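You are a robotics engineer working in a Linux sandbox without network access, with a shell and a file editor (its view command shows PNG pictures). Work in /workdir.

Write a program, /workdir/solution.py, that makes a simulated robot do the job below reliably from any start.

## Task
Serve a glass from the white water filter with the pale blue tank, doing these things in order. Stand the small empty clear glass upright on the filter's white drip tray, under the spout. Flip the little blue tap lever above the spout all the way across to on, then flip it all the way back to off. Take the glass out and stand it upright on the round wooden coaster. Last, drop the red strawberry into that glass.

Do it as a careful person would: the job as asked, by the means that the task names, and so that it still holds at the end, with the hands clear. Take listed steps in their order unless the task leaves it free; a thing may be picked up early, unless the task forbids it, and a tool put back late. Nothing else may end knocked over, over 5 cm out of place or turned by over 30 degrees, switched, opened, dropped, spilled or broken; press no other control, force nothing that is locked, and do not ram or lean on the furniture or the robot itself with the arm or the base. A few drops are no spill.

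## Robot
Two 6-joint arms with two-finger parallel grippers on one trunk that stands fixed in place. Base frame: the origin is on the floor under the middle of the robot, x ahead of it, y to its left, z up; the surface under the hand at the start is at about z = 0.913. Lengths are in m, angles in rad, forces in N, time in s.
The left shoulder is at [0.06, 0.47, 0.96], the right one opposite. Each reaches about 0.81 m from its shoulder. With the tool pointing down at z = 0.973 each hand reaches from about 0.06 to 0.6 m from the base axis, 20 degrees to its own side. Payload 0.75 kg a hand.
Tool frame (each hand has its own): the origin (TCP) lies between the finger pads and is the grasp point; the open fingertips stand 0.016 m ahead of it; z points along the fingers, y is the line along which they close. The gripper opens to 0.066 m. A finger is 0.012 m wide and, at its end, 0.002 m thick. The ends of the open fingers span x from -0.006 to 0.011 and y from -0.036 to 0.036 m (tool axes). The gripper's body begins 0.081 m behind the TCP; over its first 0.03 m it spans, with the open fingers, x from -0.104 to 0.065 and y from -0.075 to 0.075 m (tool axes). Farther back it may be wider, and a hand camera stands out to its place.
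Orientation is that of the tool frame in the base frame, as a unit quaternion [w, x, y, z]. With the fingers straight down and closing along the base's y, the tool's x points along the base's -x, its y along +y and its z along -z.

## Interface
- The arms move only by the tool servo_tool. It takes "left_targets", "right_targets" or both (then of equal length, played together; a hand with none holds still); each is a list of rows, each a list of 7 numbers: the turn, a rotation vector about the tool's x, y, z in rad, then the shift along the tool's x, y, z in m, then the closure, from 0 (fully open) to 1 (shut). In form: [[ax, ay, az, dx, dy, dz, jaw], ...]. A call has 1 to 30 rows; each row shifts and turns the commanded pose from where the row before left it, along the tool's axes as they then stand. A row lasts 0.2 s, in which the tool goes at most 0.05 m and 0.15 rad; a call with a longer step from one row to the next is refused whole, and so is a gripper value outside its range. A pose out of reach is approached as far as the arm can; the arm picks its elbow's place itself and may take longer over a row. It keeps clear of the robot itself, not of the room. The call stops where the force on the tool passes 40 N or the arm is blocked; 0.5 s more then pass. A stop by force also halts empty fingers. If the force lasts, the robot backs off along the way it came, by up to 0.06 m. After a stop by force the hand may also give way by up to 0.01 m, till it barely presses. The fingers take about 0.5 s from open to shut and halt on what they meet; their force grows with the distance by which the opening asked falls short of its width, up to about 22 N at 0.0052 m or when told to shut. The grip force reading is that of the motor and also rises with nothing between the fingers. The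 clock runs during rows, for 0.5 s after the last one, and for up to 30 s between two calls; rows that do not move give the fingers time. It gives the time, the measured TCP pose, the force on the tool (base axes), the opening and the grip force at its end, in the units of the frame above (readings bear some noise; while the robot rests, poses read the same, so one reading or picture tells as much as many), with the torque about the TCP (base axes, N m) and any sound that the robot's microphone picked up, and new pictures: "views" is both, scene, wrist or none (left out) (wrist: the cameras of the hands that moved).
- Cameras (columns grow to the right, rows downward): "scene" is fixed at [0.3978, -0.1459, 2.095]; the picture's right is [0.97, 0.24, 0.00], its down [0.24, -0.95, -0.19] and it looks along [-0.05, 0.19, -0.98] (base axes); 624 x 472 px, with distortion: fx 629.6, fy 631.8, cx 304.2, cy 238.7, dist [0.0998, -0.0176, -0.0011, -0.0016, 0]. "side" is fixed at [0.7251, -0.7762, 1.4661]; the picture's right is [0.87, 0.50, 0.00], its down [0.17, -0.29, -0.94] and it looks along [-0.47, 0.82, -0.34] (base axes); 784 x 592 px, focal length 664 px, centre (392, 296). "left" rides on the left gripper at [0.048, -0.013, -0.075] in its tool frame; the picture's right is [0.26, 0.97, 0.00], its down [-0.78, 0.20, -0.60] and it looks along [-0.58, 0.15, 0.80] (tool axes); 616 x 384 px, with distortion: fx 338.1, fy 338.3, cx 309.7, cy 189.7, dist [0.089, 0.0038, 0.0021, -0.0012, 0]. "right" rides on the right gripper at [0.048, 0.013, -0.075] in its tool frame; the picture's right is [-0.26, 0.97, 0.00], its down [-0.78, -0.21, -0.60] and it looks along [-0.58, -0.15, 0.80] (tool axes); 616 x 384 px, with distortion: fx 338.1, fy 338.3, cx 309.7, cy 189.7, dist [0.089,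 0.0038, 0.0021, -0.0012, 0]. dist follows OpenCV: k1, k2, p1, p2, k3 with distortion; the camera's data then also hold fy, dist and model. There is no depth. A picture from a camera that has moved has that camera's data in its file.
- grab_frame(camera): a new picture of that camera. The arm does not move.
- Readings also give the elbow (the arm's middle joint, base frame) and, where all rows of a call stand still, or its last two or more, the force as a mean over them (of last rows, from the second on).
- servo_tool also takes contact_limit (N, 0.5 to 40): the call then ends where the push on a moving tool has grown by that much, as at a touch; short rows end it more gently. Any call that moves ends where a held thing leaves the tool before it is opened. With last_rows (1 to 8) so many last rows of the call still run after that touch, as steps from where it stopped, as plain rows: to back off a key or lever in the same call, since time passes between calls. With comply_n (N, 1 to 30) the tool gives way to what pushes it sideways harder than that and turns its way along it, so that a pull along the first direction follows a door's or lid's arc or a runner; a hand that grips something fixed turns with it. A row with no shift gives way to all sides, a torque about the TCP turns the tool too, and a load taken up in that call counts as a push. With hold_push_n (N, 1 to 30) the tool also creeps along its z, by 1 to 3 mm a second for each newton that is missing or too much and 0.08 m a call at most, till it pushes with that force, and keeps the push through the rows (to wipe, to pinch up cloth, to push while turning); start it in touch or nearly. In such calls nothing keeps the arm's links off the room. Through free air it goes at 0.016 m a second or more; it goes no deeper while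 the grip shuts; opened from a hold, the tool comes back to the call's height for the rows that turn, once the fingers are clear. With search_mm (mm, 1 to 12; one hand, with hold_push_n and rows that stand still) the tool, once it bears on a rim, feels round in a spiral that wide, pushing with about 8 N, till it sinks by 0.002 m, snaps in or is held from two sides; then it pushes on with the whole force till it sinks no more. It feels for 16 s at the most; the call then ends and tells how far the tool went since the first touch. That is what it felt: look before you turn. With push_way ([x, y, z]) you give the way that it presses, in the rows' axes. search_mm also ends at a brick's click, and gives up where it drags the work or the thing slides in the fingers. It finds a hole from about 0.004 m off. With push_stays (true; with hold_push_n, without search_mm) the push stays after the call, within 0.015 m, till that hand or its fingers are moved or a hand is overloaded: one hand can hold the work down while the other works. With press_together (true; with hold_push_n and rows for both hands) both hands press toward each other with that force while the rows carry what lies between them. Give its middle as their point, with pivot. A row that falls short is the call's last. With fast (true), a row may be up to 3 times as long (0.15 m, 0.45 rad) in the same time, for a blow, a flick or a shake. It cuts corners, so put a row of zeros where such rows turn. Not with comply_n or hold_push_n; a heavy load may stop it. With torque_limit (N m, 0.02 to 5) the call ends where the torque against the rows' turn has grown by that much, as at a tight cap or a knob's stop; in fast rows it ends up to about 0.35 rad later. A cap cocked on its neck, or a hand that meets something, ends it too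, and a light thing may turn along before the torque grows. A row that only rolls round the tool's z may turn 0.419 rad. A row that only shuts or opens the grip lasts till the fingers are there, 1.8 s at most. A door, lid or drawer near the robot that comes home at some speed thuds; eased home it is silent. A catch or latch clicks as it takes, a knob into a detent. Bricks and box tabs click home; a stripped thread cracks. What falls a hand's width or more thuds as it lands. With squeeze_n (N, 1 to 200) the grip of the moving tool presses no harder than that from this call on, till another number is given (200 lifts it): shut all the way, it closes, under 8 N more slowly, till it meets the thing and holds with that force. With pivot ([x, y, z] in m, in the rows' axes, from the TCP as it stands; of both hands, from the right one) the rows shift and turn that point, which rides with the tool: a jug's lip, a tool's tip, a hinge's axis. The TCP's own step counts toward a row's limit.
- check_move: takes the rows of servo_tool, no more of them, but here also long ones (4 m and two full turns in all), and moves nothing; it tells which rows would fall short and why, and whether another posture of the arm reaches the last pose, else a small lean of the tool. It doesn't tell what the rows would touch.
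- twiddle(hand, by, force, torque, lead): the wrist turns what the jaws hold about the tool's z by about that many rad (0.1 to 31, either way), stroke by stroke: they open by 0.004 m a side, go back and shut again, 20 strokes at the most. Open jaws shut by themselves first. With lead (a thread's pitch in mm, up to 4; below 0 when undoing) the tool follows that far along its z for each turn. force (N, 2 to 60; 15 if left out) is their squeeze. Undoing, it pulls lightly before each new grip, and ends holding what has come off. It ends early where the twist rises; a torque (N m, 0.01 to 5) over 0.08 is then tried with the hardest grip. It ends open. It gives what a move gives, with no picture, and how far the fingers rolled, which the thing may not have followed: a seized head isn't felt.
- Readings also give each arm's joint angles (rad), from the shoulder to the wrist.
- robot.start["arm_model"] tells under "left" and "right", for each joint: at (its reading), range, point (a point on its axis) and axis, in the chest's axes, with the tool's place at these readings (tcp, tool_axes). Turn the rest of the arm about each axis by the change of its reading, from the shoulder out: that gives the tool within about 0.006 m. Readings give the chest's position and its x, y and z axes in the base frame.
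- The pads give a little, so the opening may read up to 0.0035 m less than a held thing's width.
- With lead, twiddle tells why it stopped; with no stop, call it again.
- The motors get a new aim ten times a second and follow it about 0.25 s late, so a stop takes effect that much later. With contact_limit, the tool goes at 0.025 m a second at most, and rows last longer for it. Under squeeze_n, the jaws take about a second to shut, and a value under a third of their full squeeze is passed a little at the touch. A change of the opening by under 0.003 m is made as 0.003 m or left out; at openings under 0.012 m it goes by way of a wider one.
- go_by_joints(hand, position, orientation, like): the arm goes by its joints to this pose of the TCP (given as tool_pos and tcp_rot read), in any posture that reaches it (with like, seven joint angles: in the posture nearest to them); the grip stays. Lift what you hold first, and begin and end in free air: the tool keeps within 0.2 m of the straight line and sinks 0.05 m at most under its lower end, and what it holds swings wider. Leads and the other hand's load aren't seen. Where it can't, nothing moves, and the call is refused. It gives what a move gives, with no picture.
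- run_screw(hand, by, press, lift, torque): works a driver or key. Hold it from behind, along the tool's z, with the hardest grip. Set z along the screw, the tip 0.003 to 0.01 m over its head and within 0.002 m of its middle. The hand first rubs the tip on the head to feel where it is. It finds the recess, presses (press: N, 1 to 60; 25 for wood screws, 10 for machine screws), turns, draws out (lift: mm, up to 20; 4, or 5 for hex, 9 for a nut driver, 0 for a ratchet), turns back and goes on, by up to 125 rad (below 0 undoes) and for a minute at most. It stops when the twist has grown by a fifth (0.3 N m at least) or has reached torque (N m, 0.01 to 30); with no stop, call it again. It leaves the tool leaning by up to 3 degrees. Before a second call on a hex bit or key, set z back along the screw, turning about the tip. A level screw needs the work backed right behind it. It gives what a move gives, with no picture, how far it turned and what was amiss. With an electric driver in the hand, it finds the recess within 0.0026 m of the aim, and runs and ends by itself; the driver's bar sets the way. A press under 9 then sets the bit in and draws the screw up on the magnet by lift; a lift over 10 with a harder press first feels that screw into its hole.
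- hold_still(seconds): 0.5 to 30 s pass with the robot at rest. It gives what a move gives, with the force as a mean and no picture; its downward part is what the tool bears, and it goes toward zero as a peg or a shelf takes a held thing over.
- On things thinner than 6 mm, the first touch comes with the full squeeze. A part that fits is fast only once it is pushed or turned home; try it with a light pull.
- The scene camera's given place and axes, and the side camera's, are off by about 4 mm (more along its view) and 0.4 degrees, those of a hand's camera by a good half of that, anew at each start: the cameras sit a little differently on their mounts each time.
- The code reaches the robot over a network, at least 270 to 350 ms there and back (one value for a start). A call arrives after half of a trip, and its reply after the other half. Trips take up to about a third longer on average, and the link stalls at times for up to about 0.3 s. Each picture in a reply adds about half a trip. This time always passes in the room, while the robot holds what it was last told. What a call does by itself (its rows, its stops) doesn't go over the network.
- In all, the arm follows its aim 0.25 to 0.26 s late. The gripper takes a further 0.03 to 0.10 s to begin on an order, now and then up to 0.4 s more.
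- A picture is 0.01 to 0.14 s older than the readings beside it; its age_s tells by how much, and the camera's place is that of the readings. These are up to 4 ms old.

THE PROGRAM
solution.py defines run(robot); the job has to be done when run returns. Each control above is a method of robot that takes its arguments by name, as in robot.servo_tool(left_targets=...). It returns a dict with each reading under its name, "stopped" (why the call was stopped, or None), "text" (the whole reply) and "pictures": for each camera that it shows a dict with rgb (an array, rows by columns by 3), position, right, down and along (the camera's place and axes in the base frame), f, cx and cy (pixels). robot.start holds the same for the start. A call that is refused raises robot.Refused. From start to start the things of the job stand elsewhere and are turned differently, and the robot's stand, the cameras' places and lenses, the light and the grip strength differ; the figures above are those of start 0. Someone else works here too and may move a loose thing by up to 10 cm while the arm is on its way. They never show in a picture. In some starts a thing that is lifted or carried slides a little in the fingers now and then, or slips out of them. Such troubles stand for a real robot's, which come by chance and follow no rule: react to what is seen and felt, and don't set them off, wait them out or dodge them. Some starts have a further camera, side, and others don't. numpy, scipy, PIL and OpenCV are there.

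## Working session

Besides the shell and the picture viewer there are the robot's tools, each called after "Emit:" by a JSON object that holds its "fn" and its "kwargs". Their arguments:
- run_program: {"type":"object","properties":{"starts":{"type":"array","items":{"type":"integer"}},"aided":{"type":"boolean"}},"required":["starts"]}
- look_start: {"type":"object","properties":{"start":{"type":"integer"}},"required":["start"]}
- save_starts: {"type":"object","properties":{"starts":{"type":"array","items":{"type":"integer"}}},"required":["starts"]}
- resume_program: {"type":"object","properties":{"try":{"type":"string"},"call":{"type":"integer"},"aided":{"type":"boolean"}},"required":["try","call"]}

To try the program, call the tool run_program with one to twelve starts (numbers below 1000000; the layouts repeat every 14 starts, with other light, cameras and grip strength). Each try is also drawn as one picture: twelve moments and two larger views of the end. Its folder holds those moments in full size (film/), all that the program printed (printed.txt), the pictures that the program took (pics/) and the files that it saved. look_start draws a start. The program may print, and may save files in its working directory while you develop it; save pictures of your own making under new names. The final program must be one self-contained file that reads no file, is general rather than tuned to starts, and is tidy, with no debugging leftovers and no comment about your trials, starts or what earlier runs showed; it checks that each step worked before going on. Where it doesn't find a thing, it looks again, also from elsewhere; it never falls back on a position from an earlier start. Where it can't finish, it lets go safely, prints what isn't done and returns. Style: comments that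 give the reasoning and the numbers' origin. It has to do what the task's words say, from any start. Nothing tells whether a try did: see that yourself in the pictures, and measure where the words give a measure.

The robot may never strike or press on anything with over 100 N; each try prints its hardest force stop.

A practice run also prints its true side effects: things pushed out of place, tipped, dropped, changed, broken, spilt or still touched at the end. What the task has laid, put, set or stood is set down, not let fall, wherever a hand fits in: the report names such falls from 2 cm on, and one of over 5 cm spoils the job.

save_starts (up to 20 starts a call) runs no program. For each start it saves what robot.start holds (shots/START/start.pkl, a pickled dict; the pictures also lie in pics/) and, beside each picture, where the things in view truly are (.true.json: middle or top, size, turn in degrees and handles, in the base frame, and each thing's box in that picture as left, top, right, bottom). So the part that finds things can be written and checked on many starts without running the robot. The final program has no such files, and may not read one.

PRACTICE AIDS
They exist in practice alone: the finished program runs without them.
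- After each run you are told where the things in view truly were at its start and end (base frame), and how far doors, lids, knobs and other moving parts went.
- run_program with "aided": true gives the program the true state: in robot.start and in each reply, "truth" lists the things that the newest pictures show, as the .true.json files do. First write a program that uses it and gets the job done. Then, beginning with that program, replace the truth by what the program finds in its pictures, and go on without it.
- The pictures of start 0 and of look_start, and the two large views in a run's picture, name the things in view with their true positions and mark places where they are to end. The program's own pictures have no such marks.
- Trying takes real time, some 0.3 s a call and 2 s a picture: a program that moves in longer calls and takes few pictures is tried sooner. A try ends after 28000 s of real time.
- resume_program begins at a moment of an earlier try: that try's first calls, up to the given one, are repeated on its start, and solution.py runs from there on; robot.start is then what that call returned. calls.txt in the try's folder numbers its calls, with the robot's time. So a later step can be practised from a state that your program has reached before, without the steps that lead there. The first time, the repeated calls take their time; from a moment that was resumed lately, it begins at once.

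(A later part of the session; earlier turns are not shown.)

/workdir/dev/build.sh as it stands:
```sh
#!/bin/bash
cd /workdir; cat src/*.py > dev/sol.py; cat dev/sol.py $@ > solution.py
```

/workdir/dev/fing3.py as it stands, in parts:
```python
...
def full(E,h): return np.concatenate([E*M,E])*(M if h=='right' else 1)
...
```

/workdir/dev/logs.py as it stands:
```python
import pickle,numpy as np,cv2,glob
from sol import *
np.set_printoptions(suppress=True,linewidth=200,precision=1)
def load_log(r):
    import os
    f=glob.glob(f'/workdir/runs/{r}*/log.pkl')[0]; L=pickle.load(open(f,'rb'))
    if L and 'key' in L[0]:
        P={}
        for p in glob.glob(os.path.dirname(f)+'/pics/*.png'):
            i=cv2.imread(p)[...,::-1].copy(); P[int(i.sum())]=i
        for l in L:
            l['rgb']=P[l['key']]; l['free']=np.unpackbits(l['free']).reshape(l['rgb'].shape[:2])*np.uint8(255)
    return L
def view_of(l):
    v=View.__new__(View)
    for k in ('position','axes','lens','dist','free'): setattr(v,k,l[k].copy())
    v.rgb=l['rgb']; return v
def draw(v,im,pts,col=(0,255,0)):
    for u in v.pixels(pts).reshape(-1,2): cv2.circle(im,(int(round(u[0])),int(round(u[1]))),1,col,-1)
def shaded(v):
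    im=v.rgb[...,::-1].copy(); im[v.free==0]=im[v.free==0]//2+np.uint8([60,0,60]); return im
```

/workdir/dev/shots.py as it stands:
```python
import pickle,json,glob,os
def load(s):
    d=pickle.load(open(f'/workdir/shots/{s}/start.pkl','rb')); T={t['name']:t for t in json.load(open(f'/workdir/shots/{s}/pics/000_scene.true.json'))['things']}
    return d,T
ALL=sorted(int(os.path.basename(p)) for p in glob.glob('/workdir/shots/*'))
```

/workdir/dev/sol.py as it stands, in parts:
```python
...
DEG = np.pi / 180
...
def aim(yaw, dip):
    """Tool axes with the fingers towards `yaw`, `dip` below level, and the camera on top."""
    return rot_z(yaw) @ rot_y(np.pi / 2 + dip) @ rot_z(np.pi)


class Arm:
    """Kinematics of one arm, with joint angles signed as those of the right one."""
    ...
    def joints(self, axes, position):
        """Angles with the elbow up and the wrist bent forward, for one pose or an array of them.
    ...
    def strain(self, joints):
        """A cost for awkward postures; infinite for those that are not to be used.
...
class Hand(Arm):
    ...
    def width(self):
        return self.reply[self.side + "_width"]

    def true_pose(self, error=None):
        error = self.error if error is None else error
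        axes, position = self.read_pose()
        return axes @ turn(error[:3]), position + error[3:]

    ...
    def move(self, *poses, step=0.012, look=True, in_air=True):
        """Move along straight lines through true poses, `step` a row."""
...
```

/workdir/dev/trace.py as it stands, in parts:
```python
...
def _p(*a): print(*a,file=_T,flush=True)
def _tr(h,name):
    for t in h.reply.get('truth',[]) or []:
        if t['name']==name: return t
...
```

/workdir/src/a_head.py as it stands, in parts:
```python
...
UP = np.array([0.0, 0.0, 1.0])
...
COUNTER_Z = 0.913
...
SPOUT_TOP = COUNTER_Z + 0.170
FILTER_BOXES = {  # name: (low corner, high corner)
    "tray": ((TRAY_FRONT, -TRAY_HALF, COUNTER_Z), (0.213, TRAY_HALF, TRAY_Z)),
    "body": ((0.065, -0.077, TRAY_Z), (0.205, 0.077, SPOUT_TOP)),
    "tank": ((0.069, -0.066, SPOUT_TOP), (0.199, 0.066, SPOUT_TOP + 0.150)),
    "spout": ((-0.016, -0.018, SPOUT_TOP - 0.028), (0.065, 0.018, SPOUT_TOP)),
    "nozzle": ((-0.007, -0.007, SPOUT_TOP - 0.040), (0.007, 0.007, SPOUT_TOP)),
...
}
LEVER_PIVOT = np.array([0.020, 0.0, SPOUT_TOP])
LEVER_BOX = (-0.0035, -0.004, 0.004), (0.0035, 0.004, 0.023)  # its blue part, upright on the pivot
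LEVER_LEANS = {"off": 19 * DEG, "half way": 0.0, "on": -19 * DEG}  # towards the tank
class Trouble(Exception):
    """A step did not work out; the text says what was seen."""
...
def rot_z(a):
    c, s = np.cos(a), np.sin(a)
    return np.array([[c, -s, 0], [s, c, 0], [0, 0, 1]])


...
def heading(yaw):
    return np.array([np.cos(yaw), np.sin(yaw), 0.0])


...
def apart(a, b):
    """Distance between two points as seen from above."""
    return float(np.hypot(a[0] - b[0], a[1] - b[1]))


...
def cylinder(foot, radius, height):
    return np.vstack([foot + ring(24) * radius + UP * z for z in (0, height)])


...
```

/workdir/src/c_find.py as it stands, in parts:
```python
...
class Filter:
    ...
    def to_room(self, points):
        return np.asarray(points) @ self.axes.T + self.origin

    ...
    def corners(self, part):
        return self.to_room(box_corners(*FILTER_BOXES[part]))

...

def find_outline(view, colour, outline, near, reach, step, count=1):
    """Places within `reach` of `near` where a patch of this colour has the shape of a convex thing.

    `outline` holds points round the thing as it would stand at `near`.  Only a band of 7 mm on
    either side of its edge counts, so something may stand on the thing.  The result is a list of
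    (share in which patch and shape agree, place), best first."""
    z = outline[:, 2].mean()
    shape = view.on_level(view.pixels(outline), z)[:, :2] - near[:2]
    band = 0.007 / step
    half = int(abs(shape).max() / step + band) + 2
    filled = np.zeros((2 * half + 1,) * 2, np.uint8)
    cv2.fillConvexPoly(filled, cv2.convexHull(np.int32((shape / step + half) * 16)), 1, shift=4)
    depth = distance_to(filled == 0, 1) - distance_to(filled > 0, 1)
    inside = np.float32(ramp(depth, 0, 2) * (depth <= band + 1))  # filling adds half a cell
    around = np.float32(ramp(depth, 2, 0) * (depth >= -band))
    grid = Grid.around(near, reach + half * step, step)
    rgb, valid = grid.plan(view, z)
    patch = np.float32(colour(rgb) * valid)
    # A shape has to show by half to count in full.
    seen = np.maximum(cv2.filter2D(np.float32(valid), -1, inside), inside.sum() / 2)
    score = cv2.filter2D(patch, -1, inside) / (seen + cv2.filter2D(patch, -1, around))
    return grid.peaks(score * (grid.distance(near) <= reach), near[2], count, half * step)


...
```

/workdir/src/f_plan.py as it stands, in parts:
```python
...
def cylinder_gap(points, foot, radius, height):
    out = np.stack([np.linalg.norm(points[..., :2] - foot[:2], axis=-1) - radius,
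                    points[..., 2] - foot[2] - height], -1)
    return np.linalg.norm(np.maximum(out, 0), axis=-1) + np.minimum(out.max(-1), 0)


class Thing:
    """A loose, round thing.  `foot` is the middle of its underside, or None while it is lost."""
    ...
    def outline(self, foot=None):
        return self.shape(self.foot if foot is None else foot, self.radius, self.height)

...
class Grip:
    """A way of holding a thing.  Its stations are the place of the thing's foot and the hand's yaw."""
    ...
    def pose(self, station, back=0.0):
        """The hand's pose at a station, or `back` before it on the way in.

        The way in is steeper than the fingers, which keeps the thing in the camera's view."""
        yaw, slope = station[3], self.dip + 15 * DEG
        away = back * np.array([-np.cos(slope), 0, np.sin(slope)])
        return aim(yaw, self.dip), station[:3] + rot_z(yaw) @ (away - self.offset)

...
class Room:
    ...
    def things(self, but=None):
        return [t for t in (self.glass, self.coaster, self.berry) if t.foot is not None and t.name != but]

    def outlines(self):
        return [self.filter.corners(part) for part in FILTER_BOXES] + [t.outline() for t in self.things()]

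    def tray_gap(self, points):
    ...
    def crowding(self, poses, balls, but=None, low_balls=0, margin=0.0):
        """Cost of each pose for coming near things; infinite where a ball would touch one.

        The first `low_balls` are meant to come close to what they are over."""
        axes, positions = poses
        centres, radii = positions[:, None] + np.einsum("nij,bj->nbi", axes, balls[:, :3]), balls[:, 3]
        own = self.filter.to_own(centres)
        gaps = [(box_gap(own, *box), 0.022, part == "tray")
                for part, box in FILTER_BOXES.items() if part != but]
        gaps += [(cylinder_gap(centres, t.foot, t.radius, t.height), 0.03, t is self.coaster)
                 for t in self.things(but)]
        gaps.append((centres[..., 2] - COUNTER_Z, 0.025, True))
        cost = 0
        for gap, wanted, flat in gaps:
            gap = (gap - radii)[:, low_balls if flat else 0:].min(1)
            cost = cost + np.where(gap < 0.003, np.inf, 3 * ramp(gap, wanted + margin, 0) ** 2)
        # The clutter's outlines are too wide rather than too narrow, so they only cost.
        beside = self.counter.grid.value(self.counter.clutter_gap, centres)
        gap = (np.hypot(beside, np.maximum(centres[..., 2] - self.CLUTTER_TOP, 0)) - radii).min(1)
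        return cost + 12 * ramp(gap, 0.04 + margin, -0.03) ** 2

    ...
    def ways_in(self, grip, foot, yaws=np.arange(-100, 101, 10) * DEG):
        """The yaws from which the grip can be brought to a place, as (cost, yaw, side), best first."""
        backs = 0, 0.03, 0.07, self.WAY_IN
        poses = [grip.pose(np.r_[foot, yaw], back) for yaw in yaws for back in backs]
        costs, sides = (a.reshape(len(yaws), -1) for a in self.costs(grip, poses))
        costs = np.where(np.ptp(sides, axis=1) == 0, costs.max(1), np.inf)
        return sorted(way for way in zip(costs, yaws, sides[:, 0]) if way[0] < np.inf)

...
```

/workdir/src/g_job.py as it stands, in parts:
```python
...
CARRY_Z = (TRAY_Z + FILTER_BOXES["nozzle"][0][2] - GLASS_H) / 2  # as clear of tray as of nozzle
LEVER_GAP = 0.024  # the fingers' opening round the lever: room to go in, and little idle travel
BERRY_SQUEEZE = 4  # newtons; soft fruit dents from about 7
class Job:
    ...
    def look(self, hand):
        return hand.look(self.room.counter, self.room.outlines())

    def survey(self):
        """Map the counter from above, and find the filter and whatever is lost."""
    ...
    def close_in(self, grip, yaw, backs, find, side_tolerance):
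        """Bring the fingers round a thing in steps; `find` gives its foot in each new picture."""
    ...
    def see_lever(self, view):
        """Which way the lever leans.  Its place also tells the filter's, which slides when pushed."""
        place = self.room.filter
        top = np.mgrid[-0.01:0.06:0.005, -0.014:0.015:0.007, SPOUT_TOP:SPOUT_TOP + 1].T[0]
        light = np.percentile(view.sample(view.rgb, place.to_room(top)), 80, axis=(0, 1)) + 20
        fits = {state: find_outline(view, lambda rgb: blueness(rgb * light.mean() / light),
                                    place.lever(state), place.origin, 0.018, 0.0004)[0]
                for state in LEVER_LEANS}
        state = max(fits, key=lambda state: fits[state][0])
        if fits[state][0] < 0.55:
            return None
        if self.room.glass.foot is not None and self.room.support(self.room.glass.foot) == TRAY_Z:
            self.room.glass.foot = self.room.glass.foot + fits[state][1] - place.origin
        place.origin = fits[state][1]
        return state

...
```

View /workdir/pics/b.png

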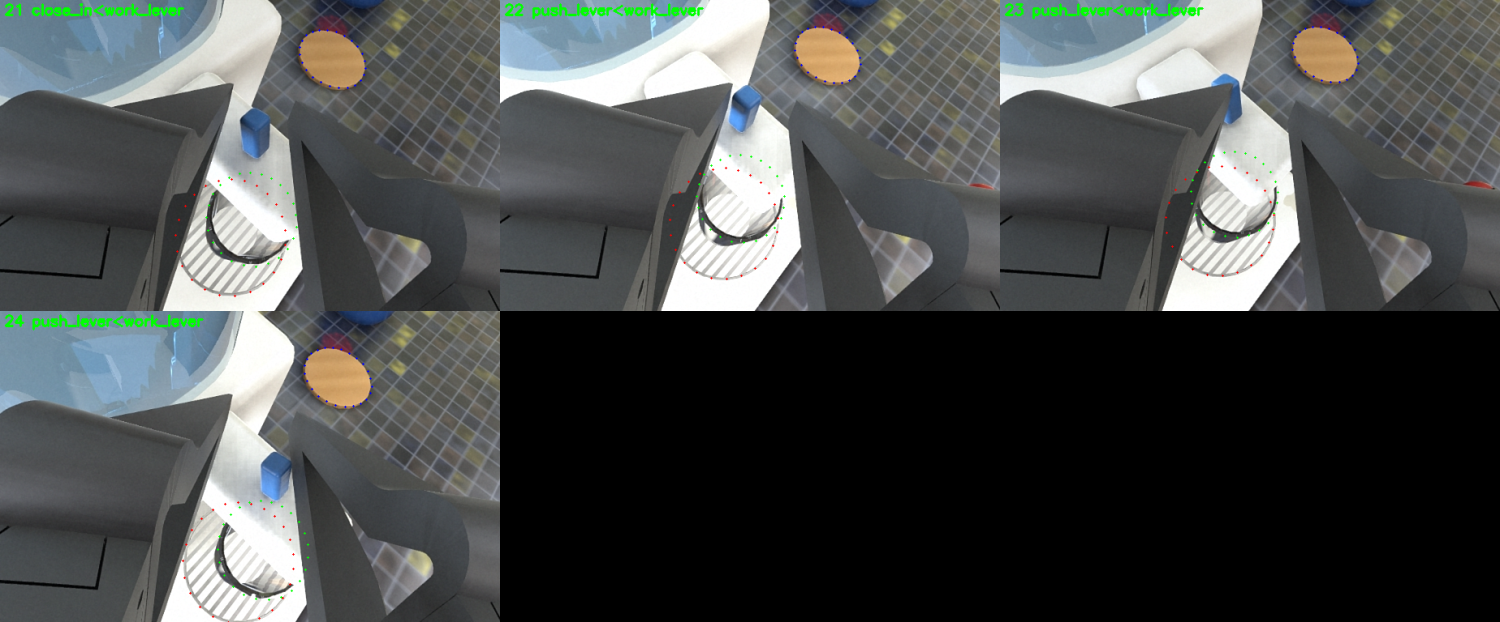

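View /workdir/pics/a.png

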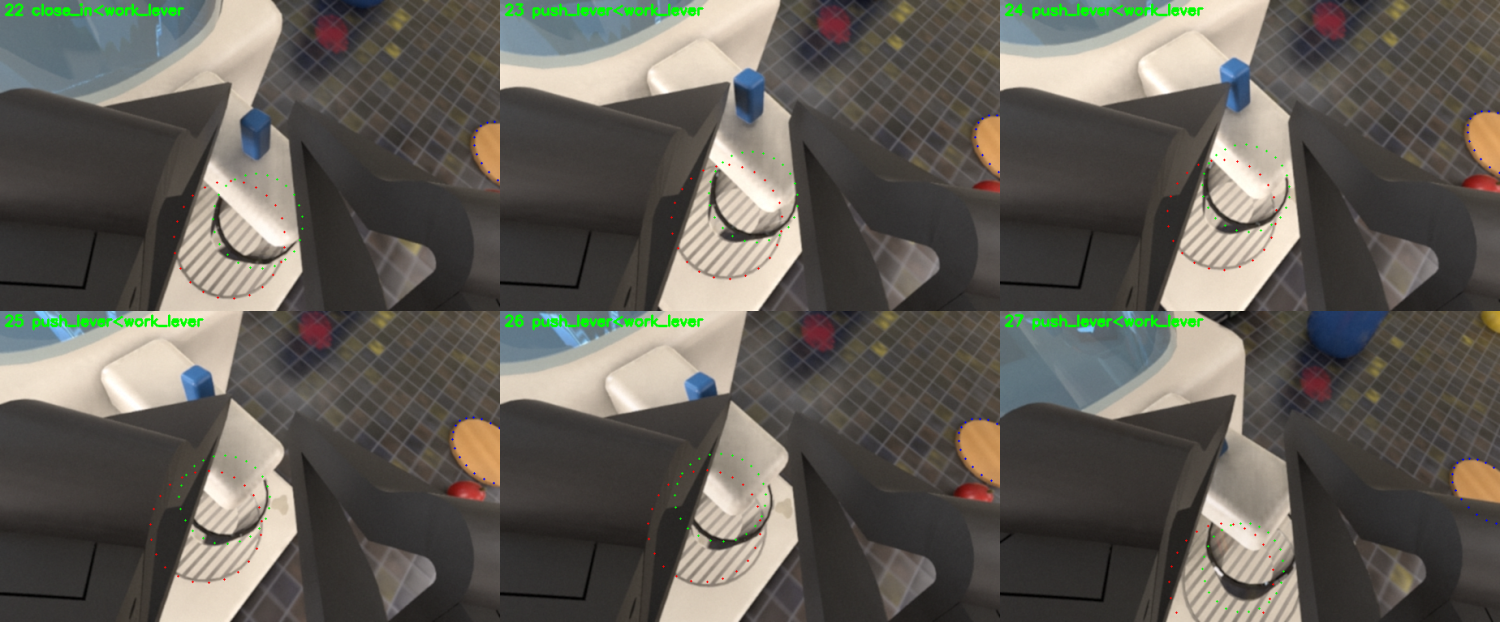

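```bash
cd /workdir
cd dev; cat > t_reach.py <<'EOF'
from logs import *
from shots import *
d,T=load(0); arms=[Arm(s,d) for s in ('left','right')]
P={}
for s in range(14):
    d,T=load(s); t=T['water filter stand']; P.setdefault(tuple(np.round(t.get('top',t.get('centre'))[:2],2)),[]).append(s)
for p,ss in P.items():
    print(p,ss)
    for dip in (20,30,45):
        o=[]
        for yaw in range(0,-91,-15):
            q=arms[0].joints(aim(yaw*DEG,dip*DEG),np.array([p[0]+.028,p[1],1.102])); o.append(f'{yaw}:{q[2]/DEG:.0f}/{q[4]/DEG:.0f}({arms[0].strain(q):.1f})')
        print('  ',dip,*o)
EOF
python3 t_reach.py; python3 - <<'EOF'
import json
for t in json.load(open('/workdir/shots/1/pics/000_scene.true.json'))['things']:
    if 'filter' in t['name']: print(t)
EOF
```

```text
(np.float64(0.5), np.float64(0.2)) [0, 5]
   20 0:97/42(0.0) -15:104/22(0.7) -30:106/3(inf) -45:104/22(0.7) -60:97/42(0.0) -75:87/61(0.0) -90:73/78(0.0)
   30 0:90/45(0.0) -15:96/28(0.2) -30:98/19(inf) -45:96/28(0.2) -60:90/45(0.0) -75:81/62(0.0) -90:67/79(0.0)
   45 0:77/58(0.0) -15:82/48(0.2) -30:83/44(inf) -45:82/48(0.2) -60:77/58(0.0) -75:68/71(0.0) -90:55/85(0.4)
(np.float64(0.5), np.float64(0.3)) [1, 7]
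   20 0:111/30(0.1) -15:115/8(inf) -30:114/15(1.5) -45:109/37(0.0) -60:101/56(0.0) -75:90/73(0.0) -90:75/89(0.0)
   30 0:104/33(0.0) -15:107/19(1.5) -30:106/23(0.5) -45:102/39(0.0) -60:95/57(0.0) -75:84/73(0.0) -90:70/89(0.0)
   45 0:91/49(0.0) -15:94/42(inf) -30:93/44(0.9) -45:90/52(0.0) -60:83/64(0.0) -75:74/77(0.0) -90:62/91(0.0)
(np.float64(0.5), np.float64(0.1)) [2, 3, 4, 6, 10]
   20 0:77/52(0.0) -15:87/33(0.0) -30:92/13(1.8) -45:92/11(inf) -60:87/31(0.1) -75:78/50(0.0) -90:63/69(0.0)
   30 0:69/56(0.0) -15:78/39(0.0) -30:83/26(0.6) -45:84/25(1.0) -60:79/37(0.0) -75:70/54(0.0) -90:55/72(0.4)
   45 0:51/70(0.9) -15:61/58(0.0) -30:66/50(1.8) -45:66/50(inf) -60:62/56(0.0) -75:53/68(0.7) -90:35/85(inf)
(np.float64(0.5), np.float64(0.15)) [8, 9]
   20 0:88/47(0.0) -15:96/28(0.2) -30:100/8(inf) -45:99/16(1.4) -60:93/36(0.0) -75:84/55(0.0) -90:69/73(0.0)
   30 0:81/50(0.0) -15:88/34(0.0) -30:92/22(2.0) -45:91/25(0.3) -60:86/41(0.0) -75:76/58(0.0) -90:62/75(0.0)
   45 0:66/63(0.0) -15:73/52(0.0) -30:76/46(inf) -45:75/48(1.0) -60:71/56(0.0) -75:62/69(0.0) -90:48/84(1.7)
(np.float64(0.55), np.float64(0.1)) [11]
   20 0:66/49(0.0) -15:76/30(0.1) -30:81/12(1.9) -45:80/16(1.3) -60:74/35(0.0) -75:62/54(0.0) -90:39/74(inf)
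   30 0:56/56(0.3) -15:67/39(0.0) -30:72/28(1.6) -45:71/30(0.4) -60:65/43(0.0) -75:51/61(0.9) -90:18/83(inf)
   45 0:28/76(inf) -15:44/62(2.7) -30:50/55(inf) -45:49/57(3.1) -60:42/65(3.4) -75:15/84(inf) -90:11/93(inf)
(np.float64(0.55), np.float64(0.15)) [12]
   20 0:78/44(0.0) -15:86/24(0.4) -30:89/7(inf) -45:87/20(0.9) -60:80/39(0.0) -75:68/59(0.0) -90:48/78(1.6)
   30 0:70/49(0.0) -15:77/33(0.0) -30:80/24(inf) -45:79/30(0.1) -60:72/45(0.0) -75:59/63(0.1) -90:37/82(inf)
   45 0:51/66(1.0) -15:59/55(0.4) -30:62/50(inf) -45:60/53(0.8) -60:53/63(0.6) -75:39/77(inf) -90:11/97(inf)
(np.float64(0.5), np.float64(0.05)) [13]
   20 0:62/57(0.0) -15:75/38(0.0) -30:82/19(1.0) -45:84/10(inf) -60:80/27(0.3) -75:71/46(0.0) -90:54/65(0.5)
   30 0:52/63(0.8) -15:66/45(0.0) -30:73/31(0.1) -45:74/26(inf) -60:71/36(0.0) -75:61/52(0.0) -90:44/71(2.8)
   45 0:23/82(inf) -15:44/65(2.6) -30:52/56(1.9) -45:54/54(inf) -60:50/59(1.5) -75:38/71(inf) -90:11/90(inf)
{'name': 'water filter stand', 'top': [0.5, 0.3, 0.929], 'size': [0.1, 0.1], 'yaw': -90.0}
{'name': 'water filter tap', 'centre': [0.524, 0.3, 1.094], 'handles': [[0.526, 0.3, 1.099]], 'moves': 'turns', 'axis': [0.0, -1.0, 0.0], 'pivot': [0.52, 0.3, 1.083], 'now': -0.0, 'shut_open': [0.0, 38.0], 'box': [181, 211, 189, 222]}
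{'name': 'filter tank', 'centre': [0.633, 0.3, 1.158], 'size': [0.132, 0.131, 0.15], 'yaw': -90.0, 'tilt': 0, 'foot_top_z': [1.083, 1.233], 'box': [128, 77, 225, 193]}
{'name': 'water filter', 'centre': [0.57, 0.3, 0.998], 'size': [0.17, 0.28, 0.17], 'yaw': -90.0, 'tilt': 0, 'foot_top_z': [0.913, 1.083], 'box': [142, 127, 249, 300]}
```

```bash
cd /workdir; python3 - <<'EOF'
def sub(f,a,b):
    s=open(f).read(); assert s.count(a)==1,(f,a,s.count(a)); open(f,'w').write(s.replace(a,b))
sub('src/a_head.py','''    "tank": ((0.069, -0.066, SPOUT_TOP), (0.199, 0.066, SPOUT_TOP + 0.150)),
''','')
sub('src/a_head.py','''LEVER_PIVOT =''','''TANK_FOOT, TANK_R, TANK_H = np.array([0.133, 0.0, SPOUT_TOP]), 0.066, 0.150
LEVER_PIVOT =''')
sub('src/f_plan.py','''        return [self.filter.corners(part) for part in FILTER_BOXES] + [t.outline() for t in self.things()]
''','''        tank = self.filter.to_room(cylinder(TANK_FOOT, TANK_R, TANK_H))
        return [tank, *map(self.filter.corners, FILTER_BOXES), *(t.outline() for t in self.things())]
''')
sub('src/f_plan.py','''        gaps.append((centres[..., 2] - COUNTER_Z, 0.025, True))
''','''        gaps += [(cylinder_gap(own, TANK_FOOT, TANK_R, TANK_H), 0.022, False),
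                 (centres[..., 2] - COUNTER_Z, 0.025, True)]
''')
sub('src/c_find.py',"def find_outline(view, colour, outline, near, reach, step, count=1):","def find_outline(view, colour, outline, near, reach, step, count=1, shown=0.5):")
sub('src/c_find.py','''    # A shape has to show by half to count in full.
    seen = np.maximum(cv2.filter2D(np.float32(valid), -1, inside), inside.sum() / 2)
''','''    seen = np.maximum(cv2.filter2D(np.float32(valid), -1, inside), shown * inside.sum())
''')
sub('src/c_find.py','''so something may stand on the thing.  The result is a list of
    (share in which patch and shape agree, place), best first."""''','''so something may stand on the thing, and the share `shown` of
    it has to be in view for a full score.  Gives (agreement from 0 to 1, place), best first."""''')
sub('src/g_job.py',"place.lever(state), place.origin, 0.018, 0.0004)[0]","place.lever(state), place.origin, 0.018, 0.0004, shown=0.95)[0]")
sub('src/g_job.py',"LEVER_GAP = 0.024","LEVER_GAP = 0.020")
EOF
cat > dev/e4.py <<'EOF'

def _run(robot):
    job=Job(robot); job.survey(); room=job.room; place=room.filter
    lever=Thing("lever",0.005,0.023); lever.foot=place.to_room(LEVER_PIVOT+(0.005,0,0))
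    yaws=place.yaw+np.array([-82,-76,-70,70,76,82])*DEG
    grips=[Grip(hand,lever,dip,-0.001*aim(0,dip)[:,2]-UP*0.019,LEVER_GAP) for hand in job.hands for dip in np.array([25,30,35])*DEG]
    ways=[(*way,grip) for grip in grips for way in room.ways_in(grip,lever.foot+place.axes[:,0]*0.008,yaws)]
    c,yaw,_,grip=min(ways,key=lambda w:w[0]); hand=grip.hand
    def find(view):
        before,state=lever.foot,job.see_lever(view)
        if state is None: raise Trouble("no lever")
        lever.foot=place.to_room(LEVER_PIVOT+(0.015*LEVER_LEANS[state],0,0)); return apart(before,lever.foot)
    job.close_in(grip,yaw,(0.07,0.035,0.015,0),find,0.003)
    _p('X',f'cost {c:.1f} yaw {yaw/DEG:.0f} dip {grip.dip/DEG:.0f}')
    p0=np.array(_tr(hand,'water filter tap')['pivot']); o0=place.origin.copy()
    for state in ('on','off'):
        way=np.sign(LEVER_LEANS[state])*place.axes[:,0]; side=heading(yaw+np.pi/2); side*=np.sign(side@way)
        piv=place.to_room(LEVER_PIVOT); after=0
        for extra in np.arange(-0.008,0.03,0.003):
            goal=grip.pose(np.r_[piv+way*extra+side*LEVER_GAP/2,yaw])
            hand.move(goal,step=0.008,in_air=False); rep=hand.reply
            seen=job.see_lever(job.look(hand)); t=_tr(hand,'water filter tap') or {}
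            miss=(hand.true_pose()[1]-goal[1])@rot_z(yaw)
            _p('X',state,round(extra*1e3),'miss',miss*1e3,f'w{hand.width()*1e3:.1f}/{rep[hand.side+"_gripper_force"]:.1f}',t.get('now'),seen,rep.get('heard') or '','slid',(np.array(t.get('pivot',p0))-p0)[:2]*1e3)
            if abs(t.get('now',19)-(38 if state=='on' else 0))<1: after+=1
            if after>3: break
EOF
dev/build.sh dev/trace.py dev/e4.py
```

```text
(no output)
```

Emit:
{"fn": "run_program", "kwargs": {"starts": [3,4,11,13,15,26], "aided": true}}

```text
start 3: the program ran to its end; ended at 42 s after 25 calls; force stops 0; side effects: spilled 177 ml or g; water filter tap is still touched; something was spilt; picture: runs/013_start3/film.png
truly, at the start (base frame, m): juice glass middle [0.415, -0.088, 0.956], turned -178.0 degrees; water filter stand top [0.5, 0.1, 0.929], turned -90.0 degrees; water filter tap middle [0.524, 0.1, 1.094], turned to -0.0 degrees (shut 0.0, open 38.0); coaster middle [0.557, -0.163, 0.916], turned -122.0 degrees; strawberry middle [0.314, -0.121, 0.93], turned -164.0 degrees; lemon half middle [0.4, -0.65, 0.931], turned -90.0 degrees; batter jug middle [0.59, 0.394, 0.973], turned -120.0 degrees; orange half middle [0.4, -0.75, 0.931], turned -90.0 degrees; water pitcher middle [0.614, -0.337, 0.998], turned -110.0 degrees; grounds cup middle [0.62, -0.5, 0.938], turned -90.0 degrees; teaspoon middle [0.608, -0.62, 0.918], turned -82.0 degrees
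truly, at the end (base frame, m): juice glass middle [0.415, -0.088, 0.956], turned -178.0 degrees; water filter stand top [0.498, 0.101, 0.929], turned -90.0 degrees; water filter tap middle [0.522, 0.101, 1.094], turned to -0.0 degrees (shut 0.0, open 38.0); coaster middle [0.557, -0.163, 0.916], turned -122.0 degrees; strawberry middle [0.314, -0.121, 0.93], turned -164.0 degrees; filter tank middle [0.632, 0.1, 1.158], turned -90.0 degrees; water filter middle [0.568, 0.101, 0.998], turned -90.0 degrees; waffle iron switch middle [0.684, 0.289, 0.935], turned to 0.0 degrees (shut 0.0, open 38.0); lemon half middle [0.4, -0.65, 0.931], turned -90.0 degrees; batter jug middle [0.59, 0.394, 0.973], turned -120.0 degrees; citrus press middle [0.84, 0.01, 1.039], turned -90.0 degrees; waffle iron lid middle [0.818, 0.31, 0.995], turned to -0.0 degrees (shut 0.0, open 100.0); orange half middle [0.4, -0.75, 0.931], turned -90.0 degrees; water pitcher middle [0.614, -0.337, 0.998], turned -110.0 degrees; grounds cup middle [0.62, -0.5, 0.938], turned -90.0 degrees; waffle iron middle [0.821, 0.31, 0.945], turned -90.0 degrees
truly, parts that move: water filter tap turns from 0 (shut) to 38 (open) degrees: -0 at the start, -0 to 38 on the way, -0 at the end; waffle iron switch turns from 0 (shut) to 38 (open) degrees: 0 at the start, 0 to 0 on the way, 0 at the end; waffle iron lid turns from 0 (shut) to 100 (open) degrees: -0 at the start, -0 to -0 on the way, -0 at the end

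start 4: the program ran to its end; ended at 48 s after 28 calls; force stops 0; side effects: spilled 187 ml or g; water filter tap is still touched; something was spilt; picture: runs/013_start4/film.png
truly, at the start (base frame, m): juice glass middle [0.546, -0.117, 0.956], turned -53.0 degrees; water filter stand top [0.5, 0.1, 0.929], turned -90.0 degrees; water filter tap middle [0.524, 0.1, 1.094], turned to -0.0 degrees (shut 0.0, open 38.0); coaster middle [0.306, -0.222, 0.916], turned 159.0 degrees; strawberry middle [0.313, -0.126, 0.93], turned -143.0 degrees; lemon half middle [0.4, -0.65, 0.931], turned -90.0 degrees; batter jug middle [0.59, 0.394, 0.973], turned -120.0 degrees; orange half middle [0.4, -0.75, 0.931], turned -90.0 degrees; water pitcher middle [0.614, -0.337, 0.998], turned -110.0 degrees; grounds cup middle [0.62, -0.5, 0.938], turned -90.0 degrees; teaspoon middle [0.608, -0.62, 0.918], turned -82.0 degrees
truly, at the end (base frame, m): juice glass middle [0.546, -0.117, 0.956], turned -53.0 degrees; water filter stand top [0.495, 0.103, 0.929], turned -91.0 degrees; water filter tap middle [0.519, 0.103, 1.094], turned to -0.0 degrees (shut 0.0, open 38.0); coaster middle [0.306, -0.222, 0.916], turned 159.0 degrees; strawberry middle [0.313, -0.126, 0.93], turned -143.0 degrees; filter tank middle [0.629, 0.102, 1.158], turned -91.0 degrees; water filter middle [0.565, 0.103, 0.998], turned -91.0 degrees; waffle iron switch middle [0.684, 0.289, 0.935], turned to 0.0 degrees (shut 0.0, open 38.0); lemon half middle [0.4, -0.65, 0.931], turned -90.0 degrees; batter jug middle [0.59, 0.394, 0.973], turned -120.0 degrees; citrus press middle [0.84, 0.01, 1.039], turned -90.0 degrees; waffle iron lid middle [0.818, 0.31, 0.995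], turned to -0.0 degrees (shut 0.0, open 100.0); orange half middle [0.4, -0.75, 0.931], turned -90.0 degrees; water pitcher middle [0.614, -0.337, 0.998], turned -110.0 degrees; grounds cup middle [0.62, -0.5, 0.938], turned -90.0 degrees; waffle iron middle [0.821, 0.31, 0.945], turned -90.0 degrees
truly, parts that move: water filter tap turns from 0 (shut) to 38 (open) degrees: -0 at the start, -0 to 38 on the way, -0 at the end; waffle iron switch turns from 0 (shut) to 38 (open) degrees: 0 at the start, 0 to 0 on the way, 0 at the end; waffle iron lid turns from 0 (shut) to 100 (open) degrees: -0 at the start, -0 to -0 on the way, -0 at the end

start 11: the program ran to its end; ended at 39 s after 23 calls; force stops 0; side effects: spilled 141 ml or g; water filter tap is still touched; something was spilt; picture: runs/013_start11/film.png
truly, at the start (base frame, m): juice glass middle [0.454, -0.113, 0.956], turned -3.0 degrees; water filter stand top [0.55, 0.1, 0.929], turned -90.0 degrees; water filter tap middle [0.574, 0.1, 1.094], turned to -0.0 degrees (shut 0.0, open 38.0); coaster middle [0.47, -0.23, 0.916], turned 164.0 degrees; strawberry middle [0.353, -0.134, 0.93], turned -42.0 degrees; lemon half middle [0.45, -0.65, 0.931], turned -90.0 degrees; orange half middle [0.45, -0.75, 0.931], turned -90.0 degrees; batter jug middle [0.64, 0.394, 0.973], turned -120.0 degrees; water pitcher middle [0.664, -0.337, 0.998], turned -110.0 degrees; grounds cup middle [0.67, -0.5, 0.938], turned -90.0 degrees
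truly, at the end (base frame, m): juice glass middle [0.454, -0.113, 0.956], turned -3.0 degrees; water filter stand top [0.546, 0.101, 0.929], turned -90.0 degrees; water filter tap middle [0.57, 0.101, 1.094], turned to -0.0 degrees (shut 0.0, open 38.0); coaster middle [0.47, -0.23, 0.916], turned 164.0 degrees; strawberry middle [0.353, -0.134, 0.93], turned -42.0 degrees; filter tank middle [0.68, 0.1, 1.158], turned -90.0 degrees; water filter middle [0.616, 0.1, 0.998], turned -90.0 degrees; waffle iron switch middle [0.734, 0.289, 0.935], turned to 0.0 degrees (shut 0.0, open 38.0); lemon half middle [0.45, -0.65, 0.931], turned -90.0 degrees; batter jug middle [0.64, 0.394, 0.973], turned -120.0 degrees; citrus press middle [0.89, 0.01, 1.039], turned -90.0 degrees; waffle iron lid middle [0.868, 0.31, 0.995], turned to -0.0 degrees (shut 0.0, open 100.0); orange half middle [0.45, -0.75, 0.931], turned -90.0 degrees; waffle iron middle [0.871, 0.31, 0.945], turned -90.0 degrees; citrus press lever middle [0.922, 0.01, 1.316], turned to -75.0 degrees (shut -75.0, open 0.0); water pitcher middle [0.664, -0.337, 0.998], turned -110.0 degrees
truly, parts that move: water filter tap turns from 0 (shut) to 38 (open) degrees: -0 at the start, -0 to 38 on the way, -0 at the end; waffle iron switch turns from 0 (shut) to 38 (open) degrees: 0 at the start, 0 to 0 on the way, 0 at the end; waffle iron lid turns from 0 (shut) to 100 (open) degrees: -0 at the start, -0 to -0 on the way, -0 at the end; citrus press lever turns from -75 (shut) to 0 (open) degrees: -75 at the start, -75 to -75 on the way, -75 at the end

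start 13: the program ran to its end; ended at 43 s after 26 calls; force stops 0; side effects: spilled 158 ml or g; water filter tap is still touched; something was spilt; picture: runs/013_start13/film.png
truly, at the start (base frame, m): juice glass middle [0.337, -0.141, 0.956], turned -144.0 degrees; water filter stand top [0.5, 0.05, 0.929], turned -90.0 degrees; water filter tap middle [0.524, 0.05, 1.094], turned to -0.0 degrees (shut 0.0, open 38.0); coaster middle [0.311, -0.294, 0.916], turned -164.0 degrees; strawberry middle [0.326, -0.065, 0.93], turned -169.0 degrees; lemon half middle [0.4, -0.7, 0.931], turned -90.0 degrees; batter jug middle [0.59, 0.344, 0.973], turned -120.0 degrees; water pitcher middle [0.614, -0.387, 0.998], turned -110.0 degrees; grounds cup middle [0.62, -0.55, 0.938], turned -90.0 degrees; orange half middle [0.4, -0.8, 0.931], turned -90.0 degrees; teaspoon middle [0.608, -0.67, 0.918], turned -82.0 degrees
truly, at the end (base frame, m): juice glass middle [0.337, -0.141, 0.956], turned -144.0 degrees; water filter stand top [0.495, 0.051, 0.929], turned -90.0 degrees; water filter tap middle [0.519, 0.051, 1.094], turned to -0.0 degrees (shut 0.0, open 38.0); coaster middle [0.311, -0.294, 0.916], turned -164.0 degrees; strawberry middle [0.326, -0.065, 0.93], turned -169.0 degrees; filter tank middle [0.629, 0.05, 1.158], turned -90.0 degrees; water filter middle [0.565, 0.051, 0.998], turned -90.0 degrees; waffle iron switch middle [0.684, 0.239, 0.935], turned to 0.0 degrees (shut 0.0, open 38.0); lemon half middle [0.4, -0.7, 0.931], turned -90.0 degrees; batter jug middle [0.59, 0.344, 0.973], turned -120.0 degrees; citrus press middle [0.84, -0.04, 1.039], turned -90.0 degrees; water pitcher middle [0.614, -0.387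, 0.998], turned -110.0 degrees; waffle iron lid middle [0.818, 0.26, 0.995], turned to -0.0 degrees (shut 0.0, open 100.0); waffle iron middle [0.821, 0.26, 0.945], turned -90.0 degrees; grounds cup middle [0.62, -0.55, 0.938], turned -90.0 degrees; citrus press lever middle [0.872, -0.04, 1.316], turned to -75.0 degrees (shut -75.0, open 0.0)
truly, parts that move: water filter tap turns from 0 (shut) to 38 (open) degrees: -0 at the start, -0 to 38 on the way, -0 at the end; waffle iron switch turns from 0 (shut) to 38 (open) degrees: 0 at the start, 0 to 0 on the way, 0 at the end; waffle iron lid turns from 0 (shut) to 100 (open) degrees: -0 at the start, -0 to -0 on the way, -0 at the end; citrus press lever turns from -75 (shut) to 0 (open) degrees: -75 at the start, -75 to -75 on the way, -75 at the end

start 15: the program ran to its end; ended at 35 s after 23 calls; force stops 0; side effects: spilled 122 ml or g; water filter tap is still touched; something was spilt; picture: runs/013_start15/film.png
truly, at the start (base frame, m): juice glass middle [0.529, 0.116, 0.956], turned -54.0 degrees; water filter stand top [0.5, 0.3, 0.929], turned -90.0 degrees; water filter tap middle [0.524, 0.3, 1.094], turned to -0.0 degrees (shut 0.0, open 38.0); coaster middle [0.415, -0.057, 0.916], turned -24.0 degrees; strawberry middle [0.326, 0.101, 0.93], turned -105.0 degrees; lemon half middle [0.4, -0.45, 0.931], turned -90.0 degrees; orange half middle [0.4, -0.55, 0.931], turned -90.0 degrees; orange half middle [0.4, -0.65, 0.931], turned -90.0 degrees; filter tank middle [0.633, 0.3, 1.158], turned -90.0 degrees; batter jug middle [0.59, 0.594, 0.973], turned -120.0 degrees; mug middle [0.579, -0.643, 0.961], turned -130.0 degrees; teaspoon middle [0.608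, -0.42, 0.918], turned -82.0 degrees; water filter middle [0.57, 0.3, 0.998], turned -90.0 degrees; coffee bean jar middle [0.67, -0.51, 0.973], turned -90.0 degrees; grounds cup middle [0.62, -0.3, 0.938], turned -90.0 degrees; waffle iron switch middle [0.684, 0.489, 0.935], turned to 0.0 degrees (shut 0.0, open 38.0)
truly, at the end (base frame, m): juice glass middle [0.529, 0.116, 0.956], turned -54.0 degrees; water filter stand top [0.497, 0.305, 0.929], turned -91.0 degrees; water filter tap middle [0.521, 0.304, 1.094], turned to -0.0 degrees (shut 0.0, open 38.0); coaster middle [0.415, -0.057, 0.916], turned -24.0 degrees; strawberry middle [0.326, 0.101, 0.93], turned -105.0 degrees; filter tank middle [0.631, 0.302, 1.158], turned -91.0 degrees; water filter middle [0.567, 0.304, 0.998], turned -91.0 degrees; lemon half middle [0.4, -0.45, 0.931], turned -90.0 degrees; orange half middle [0.4, -0.55, 0.931], turned -90.0 degrees; waffle iron switch middle [0.684, 0.489, 0.935], turned to 0.0 degrees (shut 0.0, open 38.0); orange half middle [0.4, -0.65, 0.931], turned -90.0 degrees; batter jug middle [0.59, 0.594, 0.973], turned -120.0 degrees; citrus press middle [0.84, 0.21, 1.039], turned -90.0 degrees; waffle iron lid middle [0.818, 0.51, 0.995], turned to -0.0 degrees (shut 0.0, open 100.0); mug middle [0.579, -0.643, 0.961], turned -130.0 degrees; waffle iron middle [0.821, 0.51, 0.945], turned -90.0 degrees
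truly, parts that move: water filter tap turns from 0 (shut) to 38 (open) degrees: -0 at the start, -0 to 38 on the way, -0 at the end; waffle iron switch turns from 0 (shut) to 38 (open) degrees: 0 at the start, 0 to 0 on the way, 0 at the end; waffle iron lid turns from 0 (shut) to 100 (open) degrees: -0 at the start, -0 to -0 on the way, -0 at the end

start 26: the program ran to its end; ended at 36 s after 22 calls; force stops 0; side effects: spilled 129 ml or g; water filter tap is still touched; something was spilt; picture: runs/013_start26/film.png
truly, at the start (base frame, m): juice glass middle [0.595, -0.131, 0.956], turned -27.0 degrees; water filter stand top [0.55, 0.15, 0.929], turned -90.0 degrees; water filter tap middle [0.574, 0.15, 1.094], turned to -0.0 degrees (shut 0.0, open 38.0); coaster middle [0.374, -0.244, 0.916], turned -145.0 degrees; strawberry middle [0.414, -0.122, 0.93], turned -68.0 degrees; lemon half middle [0.45, -0.6, 0.931], turned -90.0 degrees; orange half middle [0.45, -0.7, 0.931], turned -90.0 degrees; batter jug middle [0.64, 0.444, 0.973], turned -120.0 degrees; grounds cup middle [0.67, -0.45, 0.938], turned -90.0 degrees; orange half middle [0.45, -0.8, 0.931], turned -90.0 degrees; teaspoon middle [0.658, -0.57, 0.918], turned -82.0 degrees; water pitcher middle [0.664, -0.287, 0.998], turned -110.0 degrees
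truly, at the end (base frame, m): juice glass middle [0.595, -0.131, 0.956], turned -27.0 degrees; water filter stand top [0.545, 0.152, 0.929], turned -90.0 degrees; water filter tap middle [0.569, 0.152, 1.094], turned to -0.0 degrees (shut 0.0, open 38.0); coaster middle [0.374, -0.244, 0.916], turned -145.0 degrees; strawberry middle [0.414, -0.122, 0.93], turned -68.0 degrees; filter tank middle [0.678, 0.151, 1.158], turned -90.0 degrees; water filter middle [0.615, 0.151, 0.998], turned -90.0 degrees; waffle iron switch middle [0.734, 0.339, 0.935], turned to 0.0 degrees (shut 0.0, open 38.0); lemon half middle [0.45, -0.6, 0.931], turned -90.0 degrees; batter jug middle [0.64, 0.444, 0.973], turned -120.0 degrees; orange half middle [0.45, -0.7, 0.931], turned -90.0 degrees; citrus press middle [0.89, 0.06, 1.039], turned -90.0 degrees; waffle iron lid middle [0.868, 0.36, 0.995], turned to -0.0 degrees (shut 0.0, open 100.0); waffle iron middle [0.871, 0.36, 0.945], turned -90.0 degrees; citrus press lever middle [0.922, 0.06, 1.316], turned to -75.0 degrees (shut -75.0, open 0.0); grounds cup middle [0.67, -0.45, 0.938], turned -90.0 degrees
truly, parts that move: water filter tap turns from 0 (shut) to 38 (open) degrees: -0 at the start, -0 to 38 on the way, -0 at the end; waffle iron switch turns from 0 (shut) to 38 (open) degrees: 0 at the start, 0 to 0 on the way, 0 at the end; waffle iron lid turns from 0 (shut) to 100 (open) degrees: -0 at the start, -0 to -0 on the way, -0 at the end; citrus press lever turns from -75 (shut) to 0 (open) degrees: -75 at the start, -75 to -75 on the way, -75 at the end
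```

```bash
cd /workdir; for s in 3 4 11 13 15 26; do echo == $s; grep '^X' runs/013_start$s/trace.txt | sed -E 's/^X //; s/ +/ /g; s/\[ /[/g; s/miss //'; done
```

```text
== 3
cost 2.7 yaw -70 dip 30
on -8 [1.2 2.4 -3.5] w20.4/0.1 0.7 off slid [0. 0.]
on -5 [1.6 4.8 -3.6] w21.1/1.1 1.6 off slid [0. 0.]
on -2 [0.2 3.9 -2.1] w20.9/1.4 14.3 half way slid [0. 0.]
on 1 [-0.6 2.4 -2.2] w20.6/1.0 38.0 on click slid [0. 0.]
on 4 [0.3 4.8 -2.1] w20.9/2.2 38.0 on slid [0. 0.]
on 7 [-0.6 5.3 -1.1] w21.4/3.0 38.0 on slid [-2. 1.]
on 10 [-1.7 7.4 -0.4] w21.4/3.3 38.0 on slid [-4. 1.]
off -8 [-0.1 -2.2 -0.4] w20.9/1.2 37.4 on slid [-4. 1.]
off -5 [1.8 -4.9 0.3] w20.9/1.8 37.0 on slid [-4. 1.]
off -2 [2.9 -6.1 1.2] w21.3/2.6 33.6 on slid [-4. 1.]
off 1 [3.7 -5.9 2.1] w21.0/2.3 24.5 half way slid [-4. 1.]
off 4 [3.4 -7.9 2.3] w21.1/2.6 22.6 half way slid [-4. 1.]
off 7 [3.5 -5.8 1.1] w21.1/1.9 -0.0 off click slid [-4. 1.]
off 10 [3. -8.3 1.6] w21.0/2.0 -0.0 off slid [-4. 1.]
off 13 [3.4 -10.6 1.9] w21.6/3.4 -0.0 off slid [-4. 1.]
off 16 [5. -11.3 2.3] w21.8/4.1 -0.0 off slid [-2. 1.]
== 4
cost 2.7 yaw -70 dip 30
on -8 [1. 2.7 -2.9] w20.2/1.7 1.0 off slid [0. 0.]
on -5 [0.1 5. -2.1] w20.6/2.7 3.2 off slid [0. 0.]
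on -2 [-1.7 6. -2.5] w20.5/1.9 8.8 half way slid [0. 0.]
on 1 [-1.7 6.2 -2.1] w20.8/2.6 16.2 half way slid [0. 0.]
on 4 [-2.3 8.5 -2.8] w21.4/3.8 16.5 half way slid [0. 0.]
on 7 [-3.5 9.3 -3.4] w21.4/3.8 18.5 half way slid [-2. 0.]
on 10 [-3.5 9.1 -2.5] w21.4/4.4 38.0 on click slid [-3. 0.]
on 13 [-3.8 9.6 -1.1] w21.4/3.6 38.0 on slid [-5. 1.]
on 16 [-4.7 9. 0.3] w21.4/3.3 38.0 on slid [-9. 1.]
on 19 [-3.9 10.3 0.6] w21.4/3.6 38.0 on slid [-10. 1.]
off -8 [0.7 -3. 1.6] w20.0/1.4 37.4 on slid [-11. 1.]
off -5 [1.9 -5.1 1.3] w20.5/1.8 36.6 on slid [-11. 1.]
off -2 [3.2 -7.5 1.6] w20.6/2.5 36.1 on slid [-11. 1.]
off 1 [3.3 -9.6 1.7] w21.0/3.0 34.6 on slid [-11. 1.]
off 4 [4.5 -8.6 2.4] w20.6/2.4 22.9 half way slid [-11. 1.]
off 7 [3.2 -6.3 2.1] w20.4/2.2 -0.0 off click slid [-11. 1.]
off 10 [3.8 -8.5 2.5] w20.6/2.6 -0.0 off slid [-11. 1.]
off 13 [4.2 -9.6 2.8] w20.6/2.0 -0.0 off slid [-9. 2.]
off 16 [2.9 -8.2 3.3] w20.6/2.2 -0.0 off slid [-6. 3.]
== 11
cost 3.1 yaw -70 dip 25
on -8 [-0.1 2.1 -6.2] w20.7/1.4 1.8 off slid [0. 0.]
on -5 [-1.9 1.3 -4.9] w20.7/1.1 14.3 half way slid [0. 0.]
on -2 [-1.5 3.1 -4.6] w20.7/1.4 16.1 half way slid [0. 0.]
on 1 [-2.1 2.5 -3.7] w21.5/2.3 38.0 on click slid [0. 0.]
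on 4 [-2.4 5.3 -3.7] w21.8/3.6 38.0 on slid [0. 0.]
on 7 [-3.5 7. -2.4] w21.8/3.0 38.0 on slid [-1. 0.]
on 10 [-4.8 7.7 -1.8] w21.8/3.4 38.0 on slid [-3. 1.]
off -8 [0.4 -3.1 1. ] w20.7/0.6 36.7 on slid [-4. 1.]
off -5 [2. -4.3 1.8] w20.7/1.6 32.5 half way slid [-4. 1.]
off -2 [2.4 -3.9 2.9] w20.7/0.9 23.2 half way slid [-4. 1.]
off 1 [2.3 -1.7 2.2] w20.7/1.2 -0.0 off click slid [-4. 1.]
off 4 [2.6 -3.7 2.5] w21.1/1.8 -0.0 off slid [-4. 1.]
off 7 [3.9 -5.8 3.3] w21.5/2.0 -0.0 off slid [-4. 1.]
off 10 [4.8 -8. 4.2] w21.5/2.6 -0.0 off slid [-4. 1.]
== 13
cost 2.7 yaw -70 dip 30
on -8 [0.8 1.8 -5. ] w20.3/1.2 1.1 off slid [0. 0.]
on -5 [0.8 2.8 -4.2] w20.5/1.2 6.5 half way slid [0. 0.]
on -2 [-0.2 2.6 -3.7] w20.5/1.3 16.2 half way slid [0. 0.]
on 1 [-1. 5.6 -4.7] w20.5/1.5 16.3 half way slid [0. 0.]
on 4 [-1.2 8.2 -5.5] w21.0/3.5 16.6 half way slid [0. 0.]
on 7 [-1.9 8.1 -4.6] w20.8/3.0 38.0 on click slid [-1. 0.]
on 10 [-2.8 8.6 -3.7] w21.0/3.6 38.0 on slid [-3. 1.]
on 13 [-2.4 10.6 -3.1] w21.0/2.3 38.0 on slid [-4. 1.]
on 16 [-3. 12.5 -2.9] w21.0/3.3 38.0 on slid [-5. 1.]
off -8 [1.4 -3.8 0.6] w20.3/0.8 37.3 on slid [-5. 1.]
off -5 [2.2 -5.3 1.1] w20.5/1.4 33.9 on slid [-5. 1.]
off -2 [3.5 -5.3 2.1] w20.5/1.7 25.8 half way slid [-5. 1.]
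off 1 [3. -6.8 0.6] w20.5/1.9 22.1 half way slid [-5. 1.]
off 4 [2.6 -5. 0.8] w20.5/1.6 -0.0 off click slid [-5. 1.]
off 7 [2.9 -7.4 0.6] w20.5/2.1 -0.0 off slid [-5. 1.]
off 10 [4.8 -8.9 2. ] w21.0/2.9 -0.0 off slid [-5. 1.]
off 13 [5.5 -10.9 2.3] w21.0/3.6 -0.0 off slid [-5. 1.]
== 15
cost 2.7 yaw -70 dip 30
on -8 [-0.5 2.7 -3.3] w20.3/1.5 1.1 off slid [0. 0.]
on -5 [-0.9 1.6 -1.7] w20.3/1.6 13.0 half way slid [0. 0.]
on -2 [-0.2 3.2 -1.7] w20.3/2.8 16.0 half way slid [0. 0.]
on 1 [1. 1.7 -0.7] w20.7/3.4 38.0 on click slid [0. 0.]
on 4 [1.6 3.2 -0.6] w21.1/4.2 38.0 on slid [-1. 0.]
on 7 [1.1 2.8 0.2] w20.7/3.1 38.0 on slid [-5. 0.]
on 10 [0.6 3.2 0.7] w20.7/2.7 38.0 on slid [-7. 1.]
off -8 [0.3 -2.2 0.9] w20.3/2.4 36.9 on slid [-8. 1.]
off -5 [0.6 -2. 2.2] w20.3/2.4 28.3 half way slid [-8. 1.]
off -2 [0.8 -2.2 2.8] w20.7/3.4 21.0 half way slid [-8. 1.]
off 1 [1. -1.8 2. ] w20.7/3.7 -0.0 off click slid [-8. 1.]
off 4 [2.4 -3.5 2.6] w21.1/4.8 -0.0 off slid [-8. 1.]
off 7 [2.3 -2.9 3. ] w20.7/2.7 -0.0 off slid [-5. 3.]
off 10 [2.1 -2.3 2.6] w20.7/2.6 -0.0 off slid [-3. 5.]
== 26
cost 2.7 yaw -70 dip 30
on -8 [0.5 2.9 -4.8] w19.8/0.7 1.2 off slid [0. 0.]
on -5 [-0.4 3.2 -3.6] w19.8/1.5 9.4 half way slid [0. 0.]
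on -2 [-1. 2.3 -2.9] w19.6/0.1 37.9 half way click slid [0. 0.]
on 1 [1. 1.8 -2.4] w20.2/2.5 38.0 on slid [-1. 0.]
on 4 [0.6 3.8 -2.1] w20.2/2.3 38.0 on slid [-2. 1.]
on 7 [-0.5 4.2 -1. ] w20.5/3.2 38.0 on slid [-4. 1.]
off -8 [1.3 -3.5 3. ] w19.8/1.3 36.7 on slid [-5. 2.]
off -5 [2.3 -4.2 3.7] w20.0/1.0 29.8 half way slid [-5. 2.]
off -2 [2.4 -4.1 3.9] w20.0/1.5 22.1 half way slid [-5. 2.]
off 1 [1.7 -2.5 2.6] w19.8/1.4 -0.0 off click slid [-5. 2.]
off 4 [1.9 -4.8 3. ] w20.2/2.2 -0.0 off slid [-5. 2.]
off 7 [2.9 -6.6 3.9] w20.7/3.8 -0.0 off slid [-5. 2.]
off 10 [4.4 -8.4 5. ] w20.5/3.8 -0.0 off slid [-5. 2.]
```

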